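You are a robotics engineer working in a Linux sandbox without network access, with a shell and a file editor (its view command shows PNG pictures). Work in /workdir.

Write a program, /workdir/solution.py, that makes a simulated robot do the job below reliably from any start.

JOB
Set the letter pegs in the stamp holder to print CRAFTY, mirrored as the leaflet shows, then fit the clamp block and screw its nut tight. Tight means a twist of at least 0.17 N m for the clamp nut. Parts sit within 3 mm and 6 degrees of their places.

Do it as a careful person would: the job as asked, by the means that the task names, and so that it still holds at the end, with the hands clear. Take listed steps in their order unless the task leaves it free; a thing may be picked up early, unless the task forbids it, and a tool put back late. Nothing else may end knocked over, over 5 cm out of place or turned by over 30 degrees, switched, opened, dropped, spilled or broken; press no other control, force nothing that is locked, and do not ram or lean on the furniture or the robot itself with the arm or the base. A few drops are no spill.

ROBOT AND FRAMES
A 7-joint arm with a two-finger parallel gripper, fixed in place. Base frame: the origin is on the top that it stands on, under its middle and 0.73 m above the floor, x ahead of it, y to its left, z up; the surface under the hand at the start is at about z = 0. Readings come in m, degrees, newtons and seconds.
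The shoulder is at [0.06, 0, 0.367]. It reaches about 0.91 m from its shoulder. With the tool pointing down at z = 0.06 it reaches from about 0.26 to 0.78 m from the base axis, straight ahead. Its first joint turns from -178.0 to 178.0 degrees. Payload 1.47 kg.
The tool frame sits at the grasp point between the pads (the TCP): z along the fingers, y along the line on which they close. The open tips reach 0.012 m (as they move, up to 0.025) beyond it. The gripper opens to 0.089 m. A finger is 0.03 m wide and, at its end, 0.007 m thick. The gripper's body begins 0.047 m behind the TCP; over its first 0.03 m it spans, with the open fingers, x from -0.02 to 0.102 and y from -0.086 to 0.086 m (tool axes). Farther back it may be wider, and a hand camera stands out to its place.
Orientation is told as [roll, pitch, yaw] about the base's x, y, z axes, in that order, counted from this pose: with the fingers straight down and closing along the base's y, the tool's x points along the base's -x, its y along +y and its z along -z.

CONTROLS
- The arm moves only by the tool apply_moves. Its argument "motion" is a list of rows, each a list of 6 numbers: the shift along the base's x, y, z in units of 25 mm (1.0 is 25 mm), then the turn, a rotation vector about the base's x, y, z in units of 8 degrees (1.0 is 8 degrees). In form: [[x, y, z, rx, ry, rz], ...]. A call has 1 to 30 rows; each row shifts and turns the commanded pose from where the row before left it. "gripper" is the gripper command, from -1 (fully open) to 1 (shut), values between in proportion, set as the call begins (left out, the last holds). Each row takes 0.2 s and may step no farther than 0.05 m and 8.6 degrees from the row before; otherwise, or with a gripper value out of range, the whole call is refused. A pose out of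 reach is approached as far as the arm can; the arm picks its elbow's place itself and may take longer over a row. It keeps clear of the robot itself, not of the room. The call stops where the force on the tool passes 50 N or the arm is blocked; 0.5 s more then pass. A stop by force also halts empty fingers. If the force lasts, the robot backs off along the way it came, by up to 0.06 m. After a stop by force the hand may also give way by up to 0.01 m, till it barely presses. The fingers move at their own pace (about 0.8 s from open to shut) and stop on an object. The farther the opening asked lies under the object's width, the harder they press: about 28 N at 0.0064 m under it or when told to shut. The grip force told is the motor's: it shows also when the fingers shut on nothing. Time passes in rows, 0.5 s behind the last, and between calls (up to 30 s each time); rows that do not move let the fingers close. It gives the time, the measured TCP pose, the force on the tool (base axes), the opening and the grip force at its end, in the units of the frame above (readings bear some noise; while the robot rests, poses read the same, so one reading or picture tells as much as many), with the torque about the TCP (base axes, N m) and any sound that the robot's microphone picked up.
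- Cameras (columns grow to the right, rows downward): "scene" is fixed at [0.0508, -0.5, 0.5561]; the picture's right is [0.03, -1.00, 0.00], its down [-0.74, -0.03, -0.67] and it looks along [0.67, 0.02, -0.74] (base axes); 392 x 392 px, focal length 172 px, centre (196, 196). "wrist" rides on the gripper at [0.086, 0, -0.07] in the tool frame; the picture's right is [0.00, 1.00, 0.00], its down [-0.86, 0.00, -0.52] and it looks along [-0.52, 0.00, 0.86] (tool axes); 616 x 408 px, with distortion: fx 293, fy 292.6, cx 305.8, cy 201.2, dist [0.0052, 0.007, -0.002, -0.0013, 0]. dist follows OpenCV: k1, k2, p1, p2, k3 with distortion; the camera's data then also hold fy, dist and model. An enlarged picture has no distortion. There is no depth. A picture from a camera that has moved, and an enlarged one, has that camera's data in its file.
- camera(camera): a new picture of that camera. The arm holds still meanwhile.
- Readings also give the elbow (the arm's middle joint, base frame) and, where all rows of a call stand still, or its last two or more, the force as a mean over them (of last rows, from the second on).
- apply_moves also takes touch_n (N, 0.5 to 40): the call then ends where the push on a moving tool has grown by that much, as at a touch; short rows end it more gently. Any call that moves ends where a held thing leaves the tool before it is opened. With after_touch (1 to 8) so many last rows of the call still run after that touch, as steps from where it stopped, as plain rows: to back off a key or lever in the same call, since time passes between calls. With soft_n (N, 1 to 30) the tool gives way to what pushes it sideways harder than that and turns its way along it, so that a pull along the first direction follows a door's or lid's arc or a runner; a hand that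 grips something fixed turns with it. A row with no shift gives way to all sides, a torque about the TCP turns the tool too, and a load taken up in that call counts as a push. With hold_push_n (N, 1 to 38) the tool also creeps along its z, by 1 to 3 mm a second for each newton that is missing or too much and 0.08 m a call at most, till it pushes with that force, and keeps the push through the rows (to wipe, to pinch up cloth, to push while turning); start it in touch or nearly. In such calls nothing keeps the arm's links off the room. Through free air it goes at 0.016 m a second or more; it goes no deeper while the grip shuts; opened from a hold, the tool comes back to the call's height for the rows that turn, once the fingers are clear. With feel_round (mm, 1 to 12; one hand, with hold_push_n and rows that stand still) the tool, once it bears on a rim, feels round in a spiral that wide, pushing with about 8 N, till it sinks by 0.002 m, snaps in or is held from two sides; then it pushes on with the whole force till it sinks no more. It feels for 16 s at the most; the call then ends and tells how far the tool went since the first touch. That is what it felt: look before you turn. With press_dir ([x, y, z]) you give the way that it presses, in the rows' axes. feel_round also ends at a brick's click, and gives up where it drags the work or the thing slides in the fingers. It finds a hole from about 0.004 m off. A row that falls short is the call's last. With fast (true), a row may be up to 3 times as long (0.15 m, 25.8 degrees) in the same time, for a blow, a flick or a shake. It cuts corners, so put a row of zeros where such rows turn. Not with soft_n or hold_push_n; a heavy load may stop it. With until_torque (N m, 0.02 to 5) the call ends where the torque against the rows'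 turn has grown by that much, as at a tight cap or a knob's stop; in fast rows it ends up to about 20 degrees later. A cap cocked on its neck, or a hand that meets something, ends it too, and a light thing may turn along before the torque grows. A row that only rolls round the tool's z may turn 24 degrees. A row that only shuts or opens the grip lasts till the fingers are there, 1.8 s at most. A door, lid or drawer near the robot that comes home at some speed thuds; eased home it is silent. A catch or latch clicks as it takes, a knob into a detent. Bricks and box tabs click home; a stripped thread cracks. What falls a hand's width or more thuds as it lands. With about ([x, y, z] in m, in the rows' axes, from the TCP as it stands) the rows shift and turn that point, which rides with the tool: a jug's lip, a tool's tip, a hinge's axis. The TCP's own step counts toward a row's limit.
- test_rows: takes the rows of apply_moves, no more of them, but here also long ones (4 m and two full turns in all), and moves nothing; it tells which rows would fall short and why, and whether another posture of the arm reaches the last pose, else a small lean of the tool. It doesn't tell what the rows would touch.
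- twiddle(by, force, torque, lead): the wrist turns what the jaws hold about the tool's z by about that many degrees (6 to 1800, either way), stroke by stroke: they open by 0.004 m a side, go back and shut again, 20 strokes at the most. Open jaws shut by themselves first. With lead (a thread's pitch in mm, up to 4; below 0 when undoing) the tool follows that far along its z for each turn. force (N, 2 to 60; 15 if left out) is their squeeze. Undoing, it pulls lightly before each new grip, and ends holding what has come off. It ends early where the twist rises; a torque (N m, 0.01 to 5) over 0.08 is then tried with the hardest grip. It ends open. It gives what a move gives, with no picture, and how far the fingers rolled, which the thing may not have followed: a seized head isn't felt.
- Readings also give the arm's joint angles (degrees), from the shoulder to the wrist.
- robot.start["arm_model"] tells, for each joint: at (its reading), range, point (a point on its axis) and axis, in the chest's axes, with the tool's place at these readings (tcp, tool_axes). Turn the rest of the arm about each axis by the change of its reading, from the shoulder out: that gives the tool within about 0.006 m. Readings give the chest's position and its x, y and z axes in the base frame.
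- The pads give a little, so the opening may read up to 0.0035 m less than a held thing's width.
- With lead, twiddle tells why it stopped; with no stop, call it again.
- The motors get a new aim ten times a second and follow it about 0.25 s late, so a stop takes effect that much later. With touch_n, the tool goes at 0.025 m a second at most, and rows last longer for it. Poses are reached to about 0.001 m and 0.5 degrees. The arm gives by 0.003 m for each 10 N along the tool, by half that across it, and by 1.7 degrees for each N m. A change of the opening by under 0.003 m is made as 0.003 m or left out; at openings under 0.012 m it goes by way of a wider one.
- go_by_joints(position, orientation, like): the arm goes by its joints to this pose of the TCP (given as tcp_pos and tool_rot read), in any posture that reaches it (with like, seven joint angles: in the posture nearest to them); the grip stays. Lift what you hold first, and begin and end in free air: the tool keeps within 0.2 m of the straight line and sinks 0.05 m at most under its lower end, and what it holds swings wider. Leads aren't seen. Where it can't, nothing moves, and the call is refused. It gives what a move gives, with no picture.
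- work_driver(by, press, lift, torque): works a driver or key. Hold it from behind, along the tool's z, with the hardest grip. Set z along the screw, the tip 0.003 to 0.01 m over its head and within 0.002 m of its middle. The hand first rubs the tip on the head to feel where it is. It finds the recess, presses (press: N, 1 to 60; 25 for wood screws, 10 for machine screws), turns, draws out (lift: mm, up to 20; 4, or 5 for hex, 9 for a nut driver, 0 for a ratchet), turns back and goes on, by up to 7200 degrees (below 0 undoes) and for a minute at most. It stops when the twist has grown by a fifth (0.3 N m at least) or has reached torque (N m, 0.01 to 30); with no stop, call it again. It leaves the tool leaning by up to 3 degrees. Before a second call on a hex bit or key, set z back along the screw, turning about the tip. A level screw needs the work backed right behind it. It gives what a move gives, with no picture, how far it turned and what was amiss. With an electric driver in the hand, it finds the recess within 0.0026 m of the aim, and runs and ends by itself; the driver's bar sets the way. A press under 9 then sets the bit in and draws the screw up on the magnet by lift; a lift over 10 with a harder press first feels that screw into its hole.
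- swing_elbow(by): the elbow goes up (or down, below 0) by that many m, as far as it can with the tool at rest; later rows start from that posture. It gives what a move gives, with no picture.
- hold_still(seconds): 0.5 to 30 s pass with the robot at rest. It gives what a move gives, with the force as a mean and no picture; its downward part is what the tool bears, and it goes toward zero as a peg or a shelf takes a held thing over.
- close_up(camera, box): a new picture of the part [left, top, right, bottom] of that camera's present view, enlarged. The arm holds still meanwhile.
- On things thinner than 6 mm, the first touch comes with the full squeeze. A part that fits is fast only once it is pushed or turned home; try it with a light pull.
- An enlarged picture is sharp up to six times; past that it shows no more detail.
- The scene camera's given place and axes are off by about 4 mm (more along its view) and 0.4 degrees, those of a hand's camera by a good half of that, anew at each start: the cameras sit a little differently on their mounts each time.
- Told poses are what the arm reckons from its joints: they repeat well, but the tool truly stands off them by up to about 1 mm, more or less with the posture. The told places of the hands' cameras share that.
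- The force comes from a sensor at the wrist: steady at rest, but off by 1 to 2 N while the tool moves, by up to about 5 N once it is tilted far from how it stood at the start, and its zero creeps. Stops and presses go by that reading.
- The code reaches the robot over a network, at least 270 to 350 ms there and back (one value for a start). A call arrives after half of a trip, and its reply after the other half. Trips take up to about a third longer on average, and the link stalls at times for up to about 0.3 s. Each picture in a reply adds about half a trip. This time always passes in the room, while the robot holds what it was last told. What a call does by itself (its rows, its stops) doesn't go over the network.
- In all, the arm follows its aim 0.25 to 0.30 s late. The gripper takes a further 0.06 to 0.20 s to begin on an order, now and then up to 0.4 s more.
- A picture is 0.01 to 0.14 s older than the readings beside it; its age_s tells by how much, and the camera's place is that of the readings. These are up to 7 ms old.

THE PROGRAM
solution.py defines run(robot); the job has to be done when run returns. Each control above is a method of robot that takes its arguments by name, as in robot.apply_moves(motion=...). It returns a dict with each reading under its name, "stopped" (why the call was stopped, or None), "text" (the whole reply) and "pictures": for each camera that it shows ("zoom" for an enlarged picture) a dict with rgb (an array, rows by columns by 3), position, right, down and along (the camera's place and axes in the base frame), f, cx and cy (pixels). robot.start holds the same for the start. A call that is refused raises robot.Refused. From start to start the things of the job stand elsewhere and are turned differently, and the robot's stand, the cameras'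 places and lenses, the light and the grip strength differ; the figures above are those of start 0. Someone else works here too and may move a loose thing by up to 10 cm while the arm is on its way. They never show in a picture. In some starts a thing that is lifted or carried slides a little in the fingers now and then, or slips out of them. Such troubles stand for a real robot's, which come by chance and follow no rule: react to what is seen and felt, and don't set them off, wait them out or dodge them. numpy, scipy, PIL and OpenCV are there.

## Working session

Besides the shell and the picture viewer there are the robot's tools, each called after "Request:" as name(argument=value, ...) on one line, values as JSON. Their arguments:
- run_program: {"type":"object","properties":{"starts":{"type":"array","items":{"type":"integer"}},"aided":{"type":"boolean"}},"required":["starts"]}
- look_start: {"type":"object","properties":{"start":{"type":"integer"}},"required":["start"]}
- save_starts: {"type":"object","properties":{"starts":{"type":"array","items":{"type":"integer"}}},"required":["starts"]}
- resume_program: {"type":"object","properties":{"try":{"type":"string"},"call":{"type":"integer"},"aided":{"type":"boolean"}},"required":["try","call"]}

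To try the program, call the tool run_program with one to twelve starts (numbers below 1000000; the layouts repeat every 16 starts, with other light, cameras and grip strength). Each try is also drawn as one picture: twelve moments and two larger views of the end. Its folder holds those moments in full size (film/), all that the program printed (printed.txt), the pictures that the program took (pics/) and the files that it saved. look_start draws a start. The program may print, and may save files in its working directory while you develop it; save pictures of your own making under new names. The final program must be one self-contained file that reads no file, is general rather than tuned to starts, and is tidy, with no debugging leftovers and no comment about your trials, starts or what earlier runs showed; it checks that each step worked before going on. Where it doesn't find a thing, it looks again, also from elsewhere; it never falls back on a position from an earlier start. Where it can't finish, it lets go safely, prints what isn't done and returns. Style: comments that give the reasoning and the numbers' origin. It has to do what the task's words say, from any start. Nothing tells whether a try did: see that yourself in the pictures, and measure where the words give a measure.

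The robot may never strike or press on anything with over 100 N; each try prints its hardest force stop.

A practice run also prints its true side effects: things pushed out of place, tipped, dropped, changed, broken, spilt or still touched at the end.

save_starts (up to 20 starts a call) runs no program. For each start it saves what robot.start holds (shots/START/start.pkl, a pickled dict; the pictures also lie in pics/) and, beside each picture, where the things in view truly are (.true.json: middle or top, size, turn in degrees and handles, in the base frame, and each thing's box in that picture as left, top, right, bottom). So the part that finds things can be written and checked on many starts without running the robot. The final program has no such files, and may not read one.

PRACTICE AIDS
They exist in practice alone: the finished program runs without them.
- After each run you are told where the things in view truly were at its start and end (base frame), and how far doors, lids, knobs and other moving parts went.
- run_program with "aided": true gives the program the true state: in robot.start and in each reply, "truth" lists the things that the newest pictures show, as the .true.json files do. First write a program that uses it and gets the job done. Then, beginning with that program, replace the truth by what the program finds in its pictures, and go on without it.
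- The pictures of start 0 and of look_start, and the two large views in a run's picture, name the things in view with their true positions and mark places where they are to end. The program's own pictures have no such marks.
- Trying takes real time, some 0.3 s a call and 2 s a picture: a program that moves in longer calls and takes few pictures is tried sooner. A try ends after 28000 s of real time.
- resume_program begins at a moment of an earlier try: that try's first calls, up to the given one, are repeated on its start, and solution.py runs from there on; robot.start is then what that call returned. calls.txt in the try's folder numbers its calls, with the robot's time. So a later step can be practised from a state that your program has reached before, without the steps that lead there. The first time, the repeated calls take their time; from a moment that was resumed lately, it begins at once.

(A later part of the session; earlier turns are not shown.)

```bash
cd /workdir; cat src/30_parts.py
```

```text
# ---------------------------------------------------------------- the parts

def arc_stroke():
    angles = np.radians(np.linspace(-132, 132, 12))
    return np.c_[-0.7 + 5.2 * np.cos(angles), 6.4 * np.sin(angles)]


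# The raised, mirrored letters as strokes (mm), seen from above with their tops toward +y.
STEM = [(4.5, -6.5), (4.5, 6.5)]
BOWL = [(4.5, 6.5), (-2, 6.5), (-4.4, 3.2), (-2, 0), (4.5, 0)]
BARS = [[(4.5, 6.5), (-4.5, 6.5)], [(4.5, 0), (-2.9, 0)]]
STROKES = {
    "C": [arc_stroke()],
    "R": [STEM, BOWL, [(0.2, 0), (-4.5, -6.4)]],
    "A": [[(-4.5, -6.5), (0, 6.5), (4.5, -6.5)], [(-2.9, -2.2), (2.9, -2.2)]],
    "F": [STEM, *BARS],
    "T": [BARS[0], [(0, 6.5), (0, -6.4)]],
    "Y": [[(-4.5, 6.5), (0, 0.3), (4.5, 6.5)], [(0, 0.3), (0, -6.4)]],
    "P": [STEM, BOWL],
    "E": [STEM, *BARS, [(4.5, -6.5), (-4.5, -6.5)]]}
HOLE_X = 0.013      # the block's hole, from the block's middle


class Kind:
    """What one part looks like. Its own z is up when it sits in the holder.

    colours are (hue, hue tolerance, least saturation, most saturation); marks are
    dark points (letter or holes) on the top and the underside; twins are the turns
    that leave its outline the same, and rests the ways in which it can lie; the
    relief (edge lines) is what stands out from its body on one end."""

    def __init__(self, name, section, half_height, colours, marks, twins, rests, relief=()):
        self.name, self.colours, self.marks, self.twins, self.rests = name, colours, marks, twins, rests
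        self.is_round = len(section) > 4
        self.half = np.r_[section.max(0), half_height]
        # Rounded edges put the outline 0.2 mm inside the box.
        body = prism(section - 0.0002 * np.sign(section), 0.0002 - half_height, half_height - 0.0002)
        self.edges, self.sparse_edges = Edges(body, 0.002), Edges(body, 0.005)
        self.all_edges = Edges([*body, *relief], 0.002)
        self.hull = np.vstack([Edges(prism(section, -half_height, half_height), 0.002).points, self.all_edges.points])
        self.box = slab(*zip(self.hull.min(0), self.hull.max(0)))
        self.corners = np.array([(*point, z) for z in (self.hull[:, 2].min(), self.hull[:, 2].max()) for point in section])
        self.relief_side = np.sign(self.box[0][2, 3])
        # The skin: points on the faces, 2 mm in from the edges, with their normals.
        rim = self.sparse_edges
        self.skin = np.vstack([(rim.points - 0.002 * way)[~rim.is_round] for way in (rim.right, rim.left)])
        self.normals = np.vstack([way[~rim.is_round] for way in (rim.left, rim.right)])

    def likeness(self, rgb):
        hsv = cv2.cvtColor(np.float32(rgb).reshape(-1, 1, 3), cv2.COLOR_RGB2HSV).reshape(rgb.shape)
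        match = np.max([ramp(np.abs(wrap(hsv[..., 0] - hue)), 1.6 * tolerance, tolerance)
                        * ramp(hsv[..., 1], least - 0.1, least) * ramp(hsv[..., 1], most + 0.1, most)
                        for hue, tolerance, least, most in self.colours], 0)
        # Brass and pale wood lose their colour where they are overexposed.
        return np.maximum(match, 0.8 * ramp(rgb[..., 1], 205, 230) * (30 < self.colours[0][0] < 50))

    def depth_below(self, axes):
        """How far the part reaches below its middle when it is turned so."""
        return -(self.hull @ axes[2]).min()


def peg(letter, colour):
    """A peg of 16 x 20 x 34 mm with its letter, 2.7 mm wide and 2 mm high, on top."""
    pieces = []
    for stroke in STROKES[letter]:
        for a, b in zip(stroke, stroke[1:]):
            points = np.linspace((*a, 19), (*b, 19), 1 + round(np.linalg.norm(np.subtract(a, b)) / 1.5)) / 1000
            pieces += zip(points, points[1:])
    marks, relief = np.mean(pieces, 1), []
    for a, b in pieces + [piece[::-1] for piece in pieces]:
        out = unit(np.cross(b - a, UP))
        a, b = a + 0.00135 * out, b + 0.00135 * out
        if np.linalg.norm(marks - (a + b) / 2, axis=1).min() > 0.0013:
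            relief += [(a, b, out, UP, True), (a - 0.002 * UP, b - 0.002 * UP, out, -UP, True)]
    return Kind(f"peg {letter}", rectangle(0.008, 0.010), 0.017, [colour], marks, relief=relief,
                twins=[np.eye(3), *(turn(axis, 180) for axis in (EX, EY, UP))],
                rests=[np.eye(3), turn(EX, 90), turn(EY, 90)])


def holes(x, *heights):
    return np.array([(*point, z) for z in heights for point in circle(0.002, x, 8)])


# From the closed end to the stud. Seen from above the word runs from right to left, as on the leaflet.
PEGS = [peg("Y", (1, 10, 0.45, 1)), peg("T", (0, 200, 0, 0.17)), peg("F", (25, 7, 0.5, 1)),
        peg("A", (220, 14, 0.45, 1)), peg("R", (48, 7, 0.45, 1)), peg("C", (124, 22, 0.3, 1))]
SPARE_PEGS = [peg("P", (332, 16, 0.25, 0.55)), peg("E", (262, 16, 0.3, 1))]
BLOCK = Kind("clamp block", rectangle(0.025, 0.010), 0.010, [(38, 14, 0.15, 0.5)], holes(HOLE_X, -0.010, 0.010),
             twins=[turn(EX, roll) @ turn(UP, yaw) for roll in (0, 90) for yaw in (0, 180)],
             rests=[np.eye(3), turn(EY, 90)])
# A knurled disc, 9 mm thick, on a hub of 3 mm. It looks olive where it mirrors the mat.
HUB_LINES = prism(circle(0.007), -0.0075, -0.0045)[1::3]
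HUB_EDGES = Edges(HUB_LINES, 0.002)
NUT = Kind("clamp nut", circle(0.0125), 0.0045, [(42, 9, 0.5, 1), (70, 18, 0.5, 1)], holes(0, -0.0075, 0.0045),
           twins=[np.eye(3), turn(EX, 180)], rests=[turn(EX, roll) for roll in (0, 90, 180)], relief=HUB_LINES)
ORDER = [*PEGS, BLOCK, NUT]
KINDS = ORDER + SPARE_PEGS
SURE = 0.66         # a part scores 0.75 to 1, and what merely resembles one 0.6 at most


def hub_contrast(picture, frame):
    """Up to 0.5 if the near edge of the nut's hub shows where it should, and down to -0.5 if not."""
    facing = np.sum(unit(within(frame, picture.eye) - HUB_EDGES.points) * HUB_EDGES.left, -1) > 0.15
    seen = facing & picture.shows(carry(frame, HUB_EDGES.points), [(frame, NUT.half)])
    if not seen.any():
        return 0.0
    pixels, across = (each[seen] for each in HUB_EDGES.in_picture(picture, frame))
    return np.sum(nearest_edges(picture, pixels, across, 2, sided=False)[1] - 0.5) / max(seen.sum(), 8)


def mark_contrast(picture, kind, frame):
    """Up to 0.5 if the marks in sight are dark, down to -0.5 if they are not,
    and 0 if they face away."""
    eye, total = within(frame, picture.eye), hub_contrast(picture, frame) if kind is NUT else 0.0
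    for side in (-1, 1):
        marks = carry(frame, kind.marks[kind.marks[:, 2] * side > 0])
        face = carry(frame, kind.skin[kind.normals[:, 2] * side > 0.5])
        # A face of the nut that mirrors the mat is no brighter than its hole.
        if len(marks) and (kind is not NUT or side * frame[2, 2] > 0.5):
            bright = np.percentile(sample(picture.rgb, picture.pixels(face)).max(-1), 60) + 1
            dark = ramp(sample(picture.rgb, picture.pixels(marks)).max(-1) / bright, 0.85, 0.65)
            facing = ramp(side * unit(eye - side * kind.half[2] * UP)[2], 0.3, 0.42)
            total += facing * np.mean((dark - 0.5) * picture.shows(marks))
    return total


def likeliest_twin(pictures, kind, frame):
    return max((frame @ pose(axes=twin) for twin in kind.twins),
               key=lambda twin: sum(mark_contrast(picture, kind, twin) for picture in pictures))


def colour_match(picture, kind, frame):
    """How far the part's colour fills its outline and goes on past it, and the
    share of the part that is in sight."""
    eye, points = within(frame, picture.eye), carry(frame, kind.skin)
    facing = np.maximum(np.sum(unit(eye - kind.skin) * kind.normals, -1), 0)
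    weight = facing * picture.shows(points)
    inside = weight @ kind.likeness(sample(picture.rgb, picture.pixels(points))) / (weight.sum() + 1e-6)
    rim = kind.edges.points[kind.edges.seen_from(eye)[1]]
    outside = kind.likeness(sample(picture.rgb, picture.pixels(carry(frame, rim + 0.004 * unit(rim))))).mean()
    return inside, outside, weight.sum() / facing.sum()


class Sighting:
    """A part's pose as found in pictures, and how well they bear it out."""

    def __init__(self, kind, frame, pictures, edge_share):
        self.kind, self.pictures, self.as_fitted = kind, pictures, frame
        twins = [frame @ pose(axes=twin) for twin in kind.twins]
        marks = [sum(mark_contrast(picture, kind, twin) for picture in pictures) for twin in twins]
        self.frame = twins[int(np.argmax(marks))]
        # Shade and glare change the marks' contrast by up to 0.15.
        self.twins = [twins[k] for k in np.argsort(marks)[::-1] if marks[k] > max(marks) - 0.15]
        colours = np.array([colour_match(picture, kind, frame) for picture in pictures])
        inside, outside, self.in_sight = np.average(colours, 0, colours[:, 2] + 1e-6)
        self.terms = np.array([edge_share, inside, outside, max(marks), self.in_sight])
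        self.score = (0.55 * edge_share + 0.3 * inside - 0.1 * outside
                      + 0.3 * np.clip(max(marks), -0.5, 0.5)) * ramp(self.in_sight, 0.1, 0.3)

    def frame_like(self, former):
        """Of the poses that look alike in the pictures, the one nearest to the former."""
        frames = self.twins
        if self.kind is BLOCK:
            frames = [frame @ pose(axes=turn(EX, 180 * (frame[2, 2] < -0.3))) for frame in frames]
            frames += [frame @ pose(axes=turn(EX, 180)) for frame in frames if frame[2, 2] < 0.3]
        if former is None:
            return frames[0]
        if self.kind.is_round:
            frames = [pose(frame[:3, 3], swing(former[:3, 2], frame[:3, 2]) @ former[:3, :3]) for frame in frames]
        return min(frames, key=lambda frame: np.linalg.norm(turn_between(former, frame)))


def best(sightings):
    return max(sightings, key=lambda each: each.score)


def likely_pixels(picture, kinds, mat):
    """For each kind, the pixels about which the picture has that kind's colour
    and stands out from the mat or the table."""
    small = cv2.resize(picture.rgb, None, fx=0.25, fy=0.25, interpolation=cv2.INTER_AREA)
    pixels = np.stack(np.meshgrid(*map(np.arange, small.shape[1::-1])), -1) * 4 + 1.5
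    points = picture.on_level(pixels, MAT_TOP)
    outside = beyond_mat(mat, points)
    in_sight = picture.shows(points)
    millimetre = 0.001 / 4 / np.median(picture.pixel_size(points))
    odd, pad = np.ones(outside.shape), min(int(35 * millimetre), 120)
    for ground, edge in ((outside < 0, outside < 0.004), (outside > 0, outside > -0.004)):
        if np.any(ground & in_sight):
            usual = np.median(small[ground & in_sight], axis=0)
            plain = np.where((ground & in_sight)[..., None], small, usual) - usual
            plain = np.clip(np.pad(plain, ((pad, pad), (pad, pad), (0, 0))) + usual, 0, 255)
            around = cv2.medianBlur(np.uint8(plain), 2 * pad + 1)[pad:-pad, pad:-pad]
            differs = ramp(np.linalg.norm(small - around, axis=-1) / (around.mean(-1) + 25), 0.1, 0.3)
            odd = np.where(edge, np.minimum(odd, differs), odd)
    for kind in kinds:
        evidence = cv2.GaussianBlur(kind.likeness(small) * odd * in_sight, (0, 0), 7 * millimetre)
        for _ in range(5):
            best = np.unravel_index(evidence.argmax(), evidence.shape)
            if evidence[best] > 0.15:
                yield kind, pixels[best]
                evidence[np.linalg.norm(points - points[best], axis=-1) < 0.028] = 0


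class Patch:
    """A square of a picture, redrawn at about 1 mm a pixel for trying many poses."""

    HALF, SLIDE = 72, 22

    def __init__(self, picture, kind, point):
        self.picture, self.kind, self.pixel = picture, kind, picture.pixels(point)
        self.scale = 0.001 / picture.pixel_size(point)
        grid = np.stack(np.meshgrid(*[np.arange(-self.HALF, self.HALF + 1)] * 2), -1)
        rgb = sample(cv2.GaussianBlur(picture.rgb, (0, 0), 0.4 * self.scale), self.pixel + self.scale * grid)
        down, right = np.gradient(np.log(rgb + 20), axis=(0, 1))
        layers = []
        for direction in np.arange(8) * np.pi / 8:
            # The change across this direction less that along it, so that grain and spots don't count.
            cos, sin = np.cos(direction), np.sin(direction)
            net = np.linalg.norm(cos * right + sin * down, axis=-1) - np.linalg.norm(cos * down - sin * right, axis=-1)
            layers.append(cv2.GaussianBlur(cv2.dilate(ramp(net, 0.015, 0.09), np.ones((2, 2))), (0, 0), 0.9))
        bright = rgb.max(-1) + 1
        dark = ramp(bright / cv2.morphologyEx(bright, cv2.MORPH_CLOSE, np.ones((9, 9))), 0.9, 0.6)
        layers += [cv2.GaussianBlur(layer, (0, 0), 0.8) for layer in (kind.likeness(rgb), dark - 0.4)]
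        size = 2 * self.SLIDE + 1
        self.windows = np.lib.stride_tricks.sliding_window_view(np.float32(layers), (size, size), (1, 2))[..., ::2, ::2]

    def slides(self, points):
        """Where in the maps of scores the points lie."""
        steps = np.round(((self.picture.pixels(points) - self.pixel) / self.scale + self.SLIDE) / 2).astype(int)
        return np.ravel_multi_index(steps.T[::-1], self.windows.shape[3:], mode="clip")

    def mean_at(self, layers, pixels, chosen):
        corner = np.round((pixels[chosen] - self.pixel) / self.scale).astype(int) + self.HALF - self.SLIDE
        corner = np.clip(corner, 0, self.windows.shape[1] - 1)
        return self.windows[np.broadcast_to(layers, chosen.shape)[chosen], corner[:, 1], corner[:, 0]].mean(0)

    def scores(self, frame):
        """How well the part's edges, colour and marks fit, for every slide in steps of 2 mm."""
        kind, picture = self.kind, self.picture
        eye = within(frame, picture.eye)
        pixels, across = kind.sparse_edges.in_picture(picture, frame)
        edges = self.mean_at(np.round(heading(across) / 22.5).astype(int) % 8, pixels, kind.sparse_edges.seen_from(eye)[0])
        facing = np.sum(unit(eye - kind.skin) * kind.normals, -1) > 0.2
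        colour = self.mean_at(8, picture.pixels(carry(frame, kind.skin)), facing)
        marks = []
        for twin in kind.twins:
            # On an upright face, shade would pass for a mark.
            on_top = kind.marks[:, 2] * (frame[2, :3] @ twin[:, 2]) > 0.7 * kind.half[2]
            pixels = picture.pixels(carry(frame, kind.marks @ twin.T))
            marks.append(self.mean_at(9, pixels, on_top) if on_top.any() else 0 * colour)
        return (2 * edges + colour + 1.5 * np.max(marks, 0)).ravel()


def likely_poses(patches, point, turns, rises=(0,)):
    """Each turn with the place within 14 mm of the point that suits the patches
    best, and its score; the best first."""
    steps = np.arange(-0.014, 0.015, 0.002)
    places = point + np.stack(np.meshgrid(steps, steps, rises), -1).reshape(-1, 3)
    slides, found = [patch.slides(places) for patch in patches], []
    for axes in turns:
        total = sum(patch.scores(pose(point, axes))[slide] for patch, slide in zip(patches, slides))
        found.append((total.max(), pose(places[total.argmax()], axes)))
    return sorted(found, key=lambda each: -each[0])


def fit_part(pictures, kind, place, spreads, reach=0.003):
    """Fits a part's edges to pictures; place(numbers) gives the part's pose."""
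    frame = place(np.zeros(len(spreads)))
    shows_relief = abs(frame[2, 2]) > 0.4 and all(
        unit(within(frame, picture.eye))[2] * kind.relief_side > 0.3 for picture in pictures)
    numbers, share = fit_edges(kind.all_edges if shows_relief else kind.edges, pictures,
                               lambda numbers: (place(numbers), np.eye(4)), spreads, np.geomspace(reach, 0.0008, 5))
    return Sighting(kind, place(numbers), pictures, share)


def sight_near(pictures, kind, frame):
    """Fits a part of which the height and the tilt are known."""
    def place(numbers):
        return pose(frame[:3, 3] + (*numbers[:2], 0), turn(UP, numbers[2]) @ frame[:3, :3])

    return fit_part(pictures, kind, place, (0.005, 0.005, 10))


def sight_held(picture, kind, tool, hold, pivot):
    """Between flat pads a part can only slide along them and swivel about the
    line of the jaws. One picture tells distance poorly, so the part is taken to
    slide the way that its weight pulls. Far-off poses are tried if the expected
    one doesn't fit, and have to fit clearly better."""
    down = unit(-tool[2, :3] * (1, 0, 1))

    def fit(slide, swivel, spread):
        def place(numbers):
            return (tool @ pose(pivot + (slide + numbers[0]) * down + numbers[1] * EY, turn(EY, swivel + numbers[2]))
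                    @ pose(-pivot) @ hold)

        return fit_part([picture], kind, place, (spread, 0.0005, 1000 * spread))

    expected = fit(0, 0, 0.002)
    if expected.score > 0.8:
        return expected
    other = best([fit(slide, swivel, 0.005) for slide in (0, 0.004, 0.008, 0.012) for swivel in (-30, -12, 0, 12, 30)])
    return other if other.score > max(expected.score + 0.06, SURE) else expected


def sight_seated(picture, kind, seat):
    """Fits a part that should be in its seat; one that sits too high seems shifted."""
    def place(numbers):
        return seat @ pose((*numbers[:2], 0), turn(EY, numbers[2]))

    return fit_part([picture], kind, place, (0.003, 0.001, 2), reach=0.004)


def laid_flat(kind, frame, mat):
    """The nearest pose in which a part rests flat on the mat or the table."""
    up = frame[2, :3]
    if kind.is_round and abs(up[2]) < 0.7:
        up = up * (1, 1, 0)
    else:
        up = up * (np.arange(3) == np.abs(up).argmax())
    axes = swing(frame[:3, :3] @ up, UP) @ frame[:3, :3]
    if kind is BLOCK and axes[2, 2] < -0.5:     # the block is the same either way up
        axes = axes @ turn(EX, 180)
    support = MAT_TOP * (beyond_mat(mat, frame[:3, 3]) < 0)
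    return pose((*frame[:2, 3], support + kind.depth_below(axes)), axes)


def sight_flat(picture, kind, pixel, mat):
    """The best pose for a part that rests flat on the mat or the table about this pixel."""
    point = picture.on_level(pixel, 0.018)
    patch, beyond, tries = Patch(picture, kind, point), beyond_mat(mat, point), []
    for rest, (support, side) in itertools.product(kind.rests, ((MAT_TOP, -1), (0, 1))):
        if beyond * side > -0.015:
            yaws = [0] if kind.is_round and abs(rest[2, 2]) > 0.5 else range(0, 180, 10)
            middle = picture.on_level(pixel, support + kind.depth_below(rest))
            tries.append((*likely_poses([patch], middle, [turn(UP, yaw) @ rest for yaw in yaws])[0], side))
    top, sightings = max(each[0] for each in tries), []
    for score, frame, side in tries:
        if score > 0.75 * top:
            sighting = sight_near([picture], kind, likeliest_twin([picture], kind, frame))
            sighting.score *= ramp(sighting.in_sight, 0.2, 0.9)
            # On the mat a part needs its middle over it, and on the table all of its foot clear of it.
            foot = carry(sighting.frame, kind.hull if side > 0 else [(0, 0, 0)])
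            sighting.score -= 0.1 * ramp(-(beyond_mat(mat, foot) * side).min(), 0, 0.003)
            sightings.append(sighting)
    return best(sightings)


# Turns spread so closely that, with a part's twins, one is within about 10 degrees of any.
ANY_TURNS = Rotation.random(700, random_state=0).as_matrix()
NUDGES = Rotation.from_rotvec(np.random.default_rng(0).normal(0, 6, (40, 3)), degrees=True).as_matrix()


def sight_askew(pictures, kind, point, solids=()):
    """The best pose about a point for a part that may lean or lie on anything.
    It takes two pictures or more to tell its height. A pose that sinks into one
    of the solids gets a handicap."""
    patches = [Patch(picture, kind, point) for picture in pictures]
    rises = np.arange(-0.021, 0.022, 0.003) if len(pictures) > 1 else [0]
    sightings = []
    for _, frame in likely_poses(patches, point, ANY_TURNS, rises)[:5]:
        frame = likeliest_twin(pictures, kind, likely_poses(patches, point, NUDGES @ frame[:3, :3], rises)[0][1])
        for reach in (0.003, 0.0015):
            def place(numbers):
                return pose(frame[:3, 3] + numbers[:3], turn(numbers[3:], 1) @ frame[:3, :3])

            sighting = fit_part(pictures, kind, place, (0.003, 0.003, 0.003, 6, 6, 6), reach)
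            frame = sighting.frame
        sunk = -min([box_distance(*box, carry(frame, kind.hull)).min() for box in solids], default=0)
        sighting.score -= 0.25 * ramp(sunk, 0.0015, 0.005)
        sightings.append(sighting)
    return best(sightings)


def sight_parts(pictures, kinds, mat, known):
    """The best sighting of each kind that the pictures bear out: where it was
    known to be, or flat somewhere else. A patch of a picture counts for one part
    only, the one that fits it best."""
    sightings = [sight_flat(picture, kind, pixel, mat)
                 for picture in pictures for kind, pixel in likely_pixels(picture, kinds, mat)]
    for each in sightings:
        each.score -= 0.05 * (each.kind in known)       # it takes more to believe that a part has moved
    for picture, kind in itertools.product(pictures, kinds):
        if kind in known and colour_match(picture, kind, known[kind])[2] > 0.3:
            sightings.append(sight_near([picture], kind, known[kind]))
            sightings[-1].score += 0.1 * (sightings[-1].in_sight - 0.8)
    found = {}
    for each in sorted(sightings, key=lambda each: -each.score):
        picture = each.pictures[0]
        ground = picture.on_level(picture.pixels(each.frame[:3, 3]), 0)
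        taken = [(other.frame, other.kind.half) for other in found.values()]
        if each.score > SURE and each.kind not in found and not hidden(picture.eye, ground, taken):
            found[each.kind] = each
    return found
```

```bash
cd /workdir; cat src/35_world.py src/40_arm.py src/45_grasps.py
```

```text
# ---------------------------------------------------------------- what stands where

STAND = [slab((-0.14, 0.14), (-0.127, 0.213), (0, 0.10)),       # the robot's plate,
         slab((-0.075, 0.075), (-0.075, 0.075), (0, 0.42)),     # its column
         slab((-0.138, -0.082), (0.147, 0.203), (0, 1.2))]      # and its pole
CLEATS = slab((-0.09, 0.09), (-0.0263, 0.0263), (0, 0.014))
STUD = slab((STUD_X - 0.003, STUD_X + 0.003), (-0.003, 0.003), (FLOOR, STUD_TOP))
CLUTTER_TOP = 0.066     # nothing on the mat is taller than a peg in the holder
CLUTTER = slab((-2, 2), (-2, 2), (0, CLUTTER_TOP))


class Bench:
    """What the pictures have shown so far, as boxes to keep clear of."""

    def __init__(self, mat):
        self.mat = self.holder = mat
        self.leaflet = None
        self.parts = {}

    def ground(self):
        return moved(self.mat, [slab((-2, 2), (-2, 2), (-1, 0)),
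                                (pose(), np.r_[MAT_HALF, MAT_TOP])])

    def backdrop(self):
        """The leaflet, which leans back by 30 degrees, the strip on either side of
        it, where a sample leans by 15 degrees, and the wall behind. Till the
        leaflet is found, it counts as standing all along the mat's far edge."""
        foot, half = ((self.mat @ pose((0, 0.15, 0)), 1.0) if self.leaflet is None
                      else (self.leaflet, LEAFLET_HALF))
        strip = self.mat @ pose((within(self.mat, foot[:3, 3])[0], 0.18, 0), turn(EX, -15))
        return (moved(foot @ pose(axes=turn(EX, -30)), [slab((-half, half), (0, 0.1), (0, 0.31))])
                + moved(strip, [slab((side * half, side * 1.1), (0, 0.3), (0, 0.25)) for side in (-1, 1)])
                + moved(self.mat, [slab((-1, 1), (0.41, 1), (0, 1))]))

    def furniture(self):
        return STAND + self.backdrop()

    def holder_boxes(self):
        return moved(self.holder, [*HOLDER_BOXES, STUD]) + moved(self.mat, [CLEATS])

    def part_boxes(self, without=None):
        return [(frame @ kind.box[0], kind.box[1]) for kind, frame in self.parts.items() if kind is not without]

    def obstacles(self, without=None):
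        return self.furniture() + self.holder_boxes() + self.part_boxes(without)

    def is_on_holder(self, kind):
        """Whether a part reaches into the room over the holder's channel."""
        points = np.abs(within(self.holder, carry(self.parts[kind], kind.hull)))
        return np.any((points[:, 0] < 0.08) & (points[:, 1] < 0.0147))

    def stands_plainly(self, kind):
        """Whether a part stands upright and well away from the mat's edge and the
        holder, so that its height is beyond doubt and one picture tells its pose."""
        frame = self.parts[kind]
        points = carry(frame, kind.hull)
        return (frame[2, 2] > 0.999 and np.abs(beyond_mat(self.mat, points)).min() > 0.005
                and box_distance(*CLEATS, within(self.mat, points)).min() > 0.002 and not self.is_on_holder(kind))

    def seat(self, kind):
        """Where a part belongs: the pegs side by side from the end wall, at
        x = -0.076, the block's hole over the stud and the nut on the block."""
        if kind is NUT:
            return self.holder @ pose((STUD_X, 0, FLOOR + 0.020 + NUT.depth_below(np.eye(3))))
        x = STUD_X - HOLE_X if kind is BLOCK else -0.068 + 0.016 * PEGS.index(kind)
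        return self.holder @ pose((x, 0, FLOOR + kind.half[2]))

    def free_spots(self, kind, near):
        """Places on the mat with room all round and in easy reach, the best first."""
        grid = np.stack(np.meshgrid(np.arange(-0.26, 0.27, 0.02), np.arange(-0.09, 0.1, 0.02), MAT_TOP), -1)
        spots = carry(self.mat, grid.reshape(-1, 3))
        room = np.min([box_distance(*box, spots) for box in self.obstacles(kind)], 0)
        cost = (0.05 * np.linalg.norm(spots - near, axis=1) - np.minimum(room, 0.075)
                + np.maximum(np.abs(np.hypot(spots[:, 0], spots[:, 1]) - 0.5) - 0.1, 0))
        chosen = []
        for spot in spots[np.argsort(cost)]:
            if len(chosen) < 4 and all(np.linalg.norm(spot - other) > 0.05 for other in chosen):
                chosen.append(spot)
        return chosen


def clearance(tools, balls, boxes):
    """For each tool pose, the least distance between the balls and the boxes."""
    tools = np.asarray(tools)
    points = balls[:, :3] @ tools[:, :3, :3].transpose(0, 2, 1) + tools[:, None, :3, 3]
    return np.min([(box_distance(*box, points) - balls[:, 3]).min(1) for box in boxes], 0)
# ---------------------------------------------------------------- the arm

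SHOULDER = np.array([0.06, 0, 0.367])
FULL_OPENING = 0.0888
CAMERA = pose((0.086, 0, -0.0708),
              np.array([[0, 1, 0], [-0.855, 0, -0.5186], [-0.5186, 0, 0.855]]).T)


def tip_reach(opening):
    """How far the tips lie beyond the TCP: they ride on 55 mm links, which
    gives the 12 mm when open and the 25 mm at most of the data sheet."""
    return np.sqrt(0.055 ** 2 - (opening / 2 - 0.0089) ** 2) - 0.030


def hand_balls(opening):
    """The hand as balls (x, y, z, radius) in the tool frame. The fingers are
    true to size; the body, whose shape is known less well, has 5 mm to spare."""
    tip, balls = tip_reach(opening), []
    for side in (-1, 1):
        pad = side * opening / 2
        balls += [(x, pad + side * 0.0035, tip - back, 0.0035)
                  for x in np.linspace(-0.0125, 0.0125, 5) for back in (0.0035, 0.010, 0.017)]
        balls += [(x, pad + side * 0.0035, tip - 0.001, 0.001) for x in (-0.0143, 0.0143)]
        balls += [(x, pad + side * 0.007, tip - back, 0.0065)
                  for x in (-0.009, 0, 0.009) for back in (0.026, 0.036)]
        balls += [(x, pad + side * 0.012, tip - 0.051, 0.013) for x in (-0.005, 0.005)]
        balls += [(0, side * (0.04 + opening / 4), -0.062, 0.024), (0, side * 0.02, -0.072, 0.026),
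                  (0, side * 0.025, -0.115, 0.043), (0.087, side * 0.008, -0.080, 0.032)]
    balls += [(0.05, 0, -0.10, 0.025), (0, 0, -0.16, 0.05), (0, 0, -0.2, 0.05), (0, 0, -0.247, 0.06)]
    return np.array(balls)


def finger_boxes(opening):
    """What of the hand its camera sees, in the tool frame."""
    tip, pad = tip_reach(opening), opening / 2 + 0.001
    return [box for side in (-1, 1) for box in (
        slab((-0.016, 0.016), (side * pad, side * (pad + 0.012)), (tip - 0.05, tip)),
        slab((-0.02, 0.02), (side * pad, side * (pad + 0.04)), (-0.06, tip - 0.04)))]


class Chain:
    """The arm's kinematics, for many poses at once."""

    def __init__(self, start):
        model = start["arm_model"]
        chest = pose(start["chest position"], np.transpose(start["chest axes"]))
        self.zero = np.radians(model["at"])
        self.limits = np.radians(model["range"])
        self.points = carry(chest, model["point"])
        self.axes = unit(np.array(model["axis"]) @ chest[:3, :3].T)
        self.tool = chest @ pose(model["tcp"], np.transpose(model["tool_axes"]))

    def forward(self, joints):
        axes, shift = np.eye(3)[None], np.zeros((len(joints), 3))
        points, directions = [], []
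        for k in range(7):
            points.append(axes @ self.points[k] + shift)
            directions.append(axes @ self.axes[k] + 0 * shift)
            step = Rotation.from_rotvec(np.outer(joints[:, k] - self.zero[k], self.axes[k]))
            axes = axes @ step.as_matrix()
            shift = points[-1] - axes @ self.points[k]
        return (axes @ self.tool[:3, 3] + shift, axes @ self.tool[:3, :3],
                np.stack(points, 1), np.stack(directions, 1))

    def solve(self, tools):
        """Elbow-up joint angles, whether they reach each pose with some
        margin, and the places of the elbow and the wrist."""
        tools = np.asarray(tools)
        place, axes = tools[:, :3, 3], tools[:, :3, :3]
        joints = np.tile(np.radians([0, 30, 0, 105, 0, 45, 0.0]), (len(tools), 1))
        joints[:, 0] = np.radians(heading(place - 0.2 * axes[:, :, 2]))
        level = unit(np.cross(axes[:, :, 1] * (1, 1, 0), -UP))
        joints[:, 6] = np.radians(wrap(np.degrees(joints[:, 0]) - heading(level)))
        for count in range(24):
            at, at_axes, points, directions = self.forward(joints)
            twist = Rotation.from_matrix(axes @ at_axes.transpose(0, 2, 1)).as_rotvec()
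            error = np.hstack([place - at, 0.3 * twist])
            jacobian = np.concatenate([np.cross(directions, at[:, None] - points),
                                       0.3 * directions], 2).transpose(0, 2, 1)
            # The spare freedom keeps the upper arm and the forearm little twisted.
            wish = -joints * (0, 0, 0.3, 0, 0.1, 0, 0) * (count < 18)
            damped = jacobian @ jacobian.transpose(0, 2, 1) + 3e-4 * np.eye(6)
            pull = np.linalg.solve(damped, error[..., None] - jacobian @ wish[..., None])
            step = wish + (jacobian.transpose(0, 2, 1) @ pull)[..., 0]
            joints = joints + step / np.maximum(1, np.abs(step).max(1, keepdims=True) / 0.4)
        joints[:, 6] = np.radians(wrap(np.degrees(joints[:, 6])))
        room = np.degrees(np.minimum(joints - self.limits[:, 0], self.limits[:, 1] - joints))
        # The arm is straight at an elbow angle of about 23 degrees, and close to itself when fully folded.
        good = ((np.linalg.norm(error, axis=1) < 0.001) & (room > (8, 5, 8, 6, 8, 5, 8)).all(1)
                & (joints[:, 3] > np.radians(42)))
        return np.degrees(joints), good, points[:, 3], points[:, 5]


def polar(tool, last_joint):
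    """A tool pose as radius, bearing, height, spin and tilt. Moving evenly in
    these numbers keeps the hand away from the base and turns the wrist the way
    round that its last joint allows."""
    bearing = heading(tool[:3, 3])
    axes = turn(UP, -bearing) @ tool[:3, :3]
    tilt = swing(-UP, axes[:, 2])
    spin = -heading(tilt.T @ axes[:, 0])
    return np.r_[np.hypot(*tool[:2, 3]), bearing, tool[2, 3], last_joint + wrap(spin - last_joint),
                 Rotation.from_matrix(tilt).as_rotvec(degrees=True)]


def from_polar(numbers):
    radius, bearing, height, spin = numbers[:4]
    axes = turn(numbers[4:], 1) @ turn(UP, 180 - spin) @ FINGERS_DOWN
    return flat_pose(0, 0, 0, bearing) @ pose((radius, 0, height), axes)


def line(start, end, step=0.045):
    """Poses from start (left out) to end, one for each row."""
    twist = turn_between(start, end)
    count = int(max(1, np.ceil(gap(start, end) / step), np.ceil(np.linalg.norm(twist) / 8)))
    return [pose(start[:3, 3] + t * (end[:3, 3] - start[:3, 3]), turn(twist, t) @ start[:3, :3])
            for t in np.arange(1, count + 1) / count]


def arc(start, end):
    """Poses between two sets of polar numbers, one for each row."""
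    count = 1
    while True:
        path = [from_polar(start + t * (end - start)) for t in np.linspace(0, 1, count + 1)]
        worst = max(max(gap(a, b) / 0.045, np.linalg.norm(turn_between(a, b)) / 8.3)
                    for a, b in zip(path, path[1:]))
        if worst <= 1:
            return path[1:]
        count = max(count + 1, int(count * worst))


class Arm:
    """The robot's controls, in terms of poses."""

    def __init__(self, robot):
        self.robot = robot
        self.state = robot.start
        self.chain = Chain(robot.start)
        self.lens = robot.start["pictures"]["wrist"]

    @property
    def tool(self):
        axes = Rotation.from_euler("xyz", self.state["tool_rot"], degrees=True).as_matrix()
        return pose(self.state["tcp_pos"], axes @ FINGERS_DOWN)

    @property
    def opening(self):
        return self.state["gripper_width"]

    @property
    def force(self):
        return np.array(self.state.get("mean force", self.state["force"]))

    def rows(self, path):
        return [[*((b[:3, 3] - a[:3, 3]) / 0.025), *(turn_between(a, b) / 8)]
                for a, b in zip([self.tool] + path, path)]

    def follow(self, path, **options):
        """Runs the poses as rows; tells whether all of them ran. Two still rows
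        at the end let the arm, which lags by 0.3 s, arrive."""
        rows = self.rows(path) + [[0] * 6] * 2
        for first in range(0, len(rows), 30):
            self.state = self.robot.apply_moves(motion=rows[first:first + 30], **options)
            if self.state["stopped"] or any("out of reach" in key for key in self.state):
                return False
        return True

    def move(self, goal, step=0.045, **options):
        return self.follow(line(self.tool, goal, step), **options)

    def shift(self, shift, step=0.045, **options):
        return self.move(shifted(self.tool, shift), step, **options)

    def ease_off(self):
        """Takes the load off what the tool bears on: the arm gives by 0.3 mm a newton."""
        self.shift((0.0003 * max(self.force[2], 0) + 0.0006) * UP)

    def can_follow(self, path):
        picks = np.unique(np.linspace(0, len(path) - 1, 30).round().astype(int))
        return "would fall short" not in self.robot.test_rows(motion=self.rows([path[k] for k in picks]))

    def raise_elbow(self):
        """The controller lets the elbow drift sideways, which costs reach and
        changes the arm's small errors; this brings it back on top."""
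        elbow = self.chain.solve([self.tool])[2][0]
        if elbow[2] - self.state["elbow"][2] > 0.01:
            self.state = self.robot.swing_elbow(by=float(elbow[2] - self.state["elbow"][2]) + 0.01)

    def open_to(self, opening):
        command = float(np.clip(1 - 2 * opening / FULL_OPENING, -1, 1))
        self.state = self.robot.apply_moves(motion=[[0] * 6], gripper=command)

    def twiddle(self, **options):
        self.state = self.robot.twiddle(**options)
        return self.state

    def picture(self, camera):
        return self.robot.camera(camera=camera)["pictures"][camera]

    def enlarge(self, box):
        return self.robot.close_up(camera="wrist", box=[int(edge) for edge in box])["pictures"]["zoom"]

    def box_about(self, point, radius):
        """The part of the hand camera's view that holds a ball about the point."""
        lens = self.lens
        x, y, depth = within(self.tool @ CAMERA, point)
        depth = max(depth, 0.03)
        size = np.array(lens["rgb"].shape[1::-1])
        # Past six times an enlargement shows no more detail.
        half = size / 2 * np.clip(2 * lens["f"] * radius / depth / size[1], 1 / 6, 1)
        middle = np.clip([lens["cx"] + lens["f"] * x / depth, lens["cy"] + lens["f"] * y / depth], half, size - half)
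        return [*(middle - half), *(middle + half)]
# ---------------------------------------------------------------- ways to hold a part
# A hold is the part's pose in the tool frame.

FINGER_ROOM = 0.007     # between each open pad and the part
LEAST_ROOM = 0.0025     # between the hand and what is beside it
LEAST_HEIGHT = 0.0007   # between the hand and what is under it, where a touch would stop it
# The wide pads can't turn the flat nut over and also stand it right on the mat; they let it go this much higher.
NUT_GAP = 0.006


def held_width(kind, hold):
    return np.ptp(kind.hull @ hold[1, :3])


def grips(opening, width):
    """The pads give, so the opening may read up to 3.5 mm less than the width held."""
    return -0.0035 < opening - width < 0.0015


def grip_balls(width):
    """The hand both open round a part and shut on it."""
    return np.vstack([hand_balls(width + 2 * FINGER_ROOM), hand_balls(width)])


def fitting_holds(kind):
    """The holds with which a part can go straight into the holder: from above,
    with the pads over the rails.

    The middle between the tips is given in the part's frame. A peg stands out
    past the pads' edge by 2.5 mm or more, so that it meets its neighbour before
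    they do. The block stands 8 mm above the rails, and the nut's disc is 9 mm thick."""
    tips = {BLOCK: [(0.005, 0, 0.003), (-0.002, 0, 0.003), (0.012, 0, 0.003)],
            NUT: [(0, 0, -0.003)]}.get(kind, [(0.0095, 0, 0), (0.012, 0, 0)])
    reach = tip_reach(2 * kind.half[1])
    return [pose((0, 0, reach), FINGERS_DOWN @ turn(UP, spin)) @ pose(np.negative(place))
            for place in tips for spin in range(0, 360, 15 if kind.is_round else 180)]


def fits_still(kind, tips, tilt):
    """Whether a part can go into the holder with the tips at this place in its frame."""
    if kind is NUT:
        return abs(tips[0]) < 0.008 and abs(tips[1]) < 0.008 and tips[2] < 0.001 and tilt < 5
    if kind is BLOCK:
        return tips[0] > -0.005 and 0 < tips[2] - 0.015 * np.sin(np.radians(tilt)) < 0.007
    return 0.0075 < tips[0] < 0.015 and -0.003 < tips[2] < 0.01 and tilt < 5


def uprightness(kind, up):
    """1 for a part whose own direction up points up, as it must in the holder."""
    return abs(up[2]) if kind is BLOCK else up[2]


def resting_ups(kind, closing):
    """The part's own directions that can point up while the jaws close level."""
    along = UP if kind.is_round else np.roll(np.eye(3)[np.abs(closing).argmax()], 1)
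    return [sign * way for way in (along, unit(np.cross(closing, along))) for sign in (1, -1)]


def under_pads(kind, holds):
    """Points all through a part (of a round one, along its axis) in the tool
    frame, and which of them lie between the pads."""
    grid = np.array(list(itertools.product(np.linspace(-0.9, 0.9, 7), repeat=3))) * kind.half
    if kind.is_round:
        grid *= (0.2, 0.2, 1)
    points = grid @ holds[:, :3, :3].transpose(0, 2, 1) + holds[:, None, :3, 3]
    tip = tip_reach(held_width(kind, holds[0]))
    return points, (np.abs(points[..., 0]) < 0.014) & (points[..., 2] < tip - 0.001) & (points[..., 2] > tip - 0.03)


def grip_middle(kind, hold):
    points, gripped = under_pads(kind, hold[None])
    return points[gripped].mean(0) if gripped.any() else hold[:3, 3]


def relay_holds(kind, frame, ground, near):
    """Holds with which a part can be taken to a free spot, and be turned about
    the line of the jaws on the way; those that bring it nearest to upright first."""
    up = frame[2, :3]
    if kind.is_round:
        level = heading(np.cross(UP, up))
        closings = [turn(UP, level + spin) @ EX for spin in range(0, 360, 30)]
    else:
        closings = [*np.eye(3), *-np.eye(3)]
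    steps = np.arange(-0.014, 0.0141, 0.001 if kind.is_round else 0.002)
    offsets = np.array(list(itertools.product(steps, [0], steps)))
    found = []
    for closing, pitch in itertools.product(closings, range(-70, 71, 10)):
        if abs(closing @ up) > 0.25:
            continue
        fingers = turn(closing, pitch) @ unit(closing * (closing @ up) - up)
        axes = np.array([np.cross(closing, fingers), closing, fingers])
        width = held_width(kind, pose(axes=axes))
        balls = grip_balls(width)
        holds = np.array([pose(offset + tip_reach(width) * UP, axes) for offset in offsets])
        cover = under_pads(kind, holds)[1].mean(1) / (1.7 if kind.is_round else 1)
        holds, cover = holds[cover > 0.25], cover[cover > 0.25]
        tools = frame @ np.linalg.inv(holds)
        above = clearance(tools, balls, ground)
        keep = above > LEAST_HEIGHT
        if not keep.any():
            continue
        holds, cover, above = holds[keep], cover[keep], above[keep]
        room = clearance(tools[keep], balls, near) if near else np.ones(len(holds))
        for new_up in resting_ups(kind, closing):
            # How high the hand stays above the mat when the part rests that way up.
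            way = axes @ new_up
            height = (balls[:, :3] @ way - balls[:, 3]).min() - holds[:, :3, 3] @ way - (kind.hull @ new_up).min()
            worth = np.minimum(cover, 0.55) + 40 * np.minimum(room, 0.008) + 20 * np.minimum(np.minimum(height, above), 0.005)
            worth[(room < LEAST_ROOM) | (height < LEAST_HEIGHT - NUT_GAP * kind.is_round)] = 0
            if worth.any() and way[2] < -0.3:
                slant = abs(pitch) + angle(way, -UP)
                best = np.argmax(worth - np.abs(holds[:, 0, 3]))
                found.append((5 * uprightness(kind, new_up) + worth[best] - slant / 300, holds[best]))
    return [hold for _, hold in sorted(found, key=lambda each: -each[0])]


def rough_holds(kind, frame, ground, near):
    """Holds from straight above for a part that lies so that its faces can't be
    got at. The pads turn it as they shut, so where it then sits isn't known."""
    points, found = carry(frame, kind.hull), []
    top = points[:, 2].max()
    depths = np.arange(0.003, min(top - points[:, 2].min(), 0.02), 0.001)
    for spin in heading(frame[:3, np.abs(frame[2, :3]).argmin()]) + np.arange(0, 360, 15):
        axes = turn(UP, spin) @ FINGERS_DOWN
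        across = (points - frame[:3, 3]) @ axes[:, 1]
        width = np.ptp(across)
        middle = frame[:3, 3] * (1, 1, 0) + (across.max() - width / 2) * axes[:, 1]
        for aside in (0, -0.008, 0.008):
            tools = [pose(middle + aside * axes[:, 0] + (top - depth + tip_reach(width)) * UP, axes) for depth in depths]
            # The tips may come closer to what is under them than to what is beside them.
            free = clearance([shifted(tool, 0.002 * UP) for tool in tools], grip_balls(width), ground + near) > LEAST_ROOM
            if free[0]:
                deepest = np.cumprod(free).sum() - 1
                found.append((min(depths[deepest], 0.012) - width / 3 - abs(aside) / 4, np.linalg.inv(tools[deepest]) @ frame))
    return [hold for _, hold in sorted(found, key=lambda each: -each[0])]


def resting_poses(kind, hold, spots):
    """For each face on which a held part can be set down, its poses by spot and
    yaw; the face that leaves it nearest to upright comes first."""
    ups = [up for up in resting_ups(kind, hold[1, :3]) if hold[2, :3] @ up < -0.2]
    for up in sorted(ups, key=lambda up: -uprightness(kind, up)):
        side = unit(np.cross(hold[1, :3], up))
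        axes = np.array([side, np.cross(up, side), up])
        yield np.array([pose(spot + kind.depth_below(axes) * UP, turn(UP, yaw) @ axes)
                        for spot in spots for yaw in range(0, 360, 20)])


def view_poses(point, distance, spins, pitches):
    """Tool poses that show a point 12 degrees above the picture's middle, clear of the fingers."""
    offset = carry(CAMERA, distance * turn(EX, 12) @ UP)
    turns = [turn(UP, spin) @ turn(EY, pitch) @ FINGERS_DOWN for pitch in pitches for spin in spins]
    return np.array([pose(point - axes @ offset, axes) for axes in turns])
```

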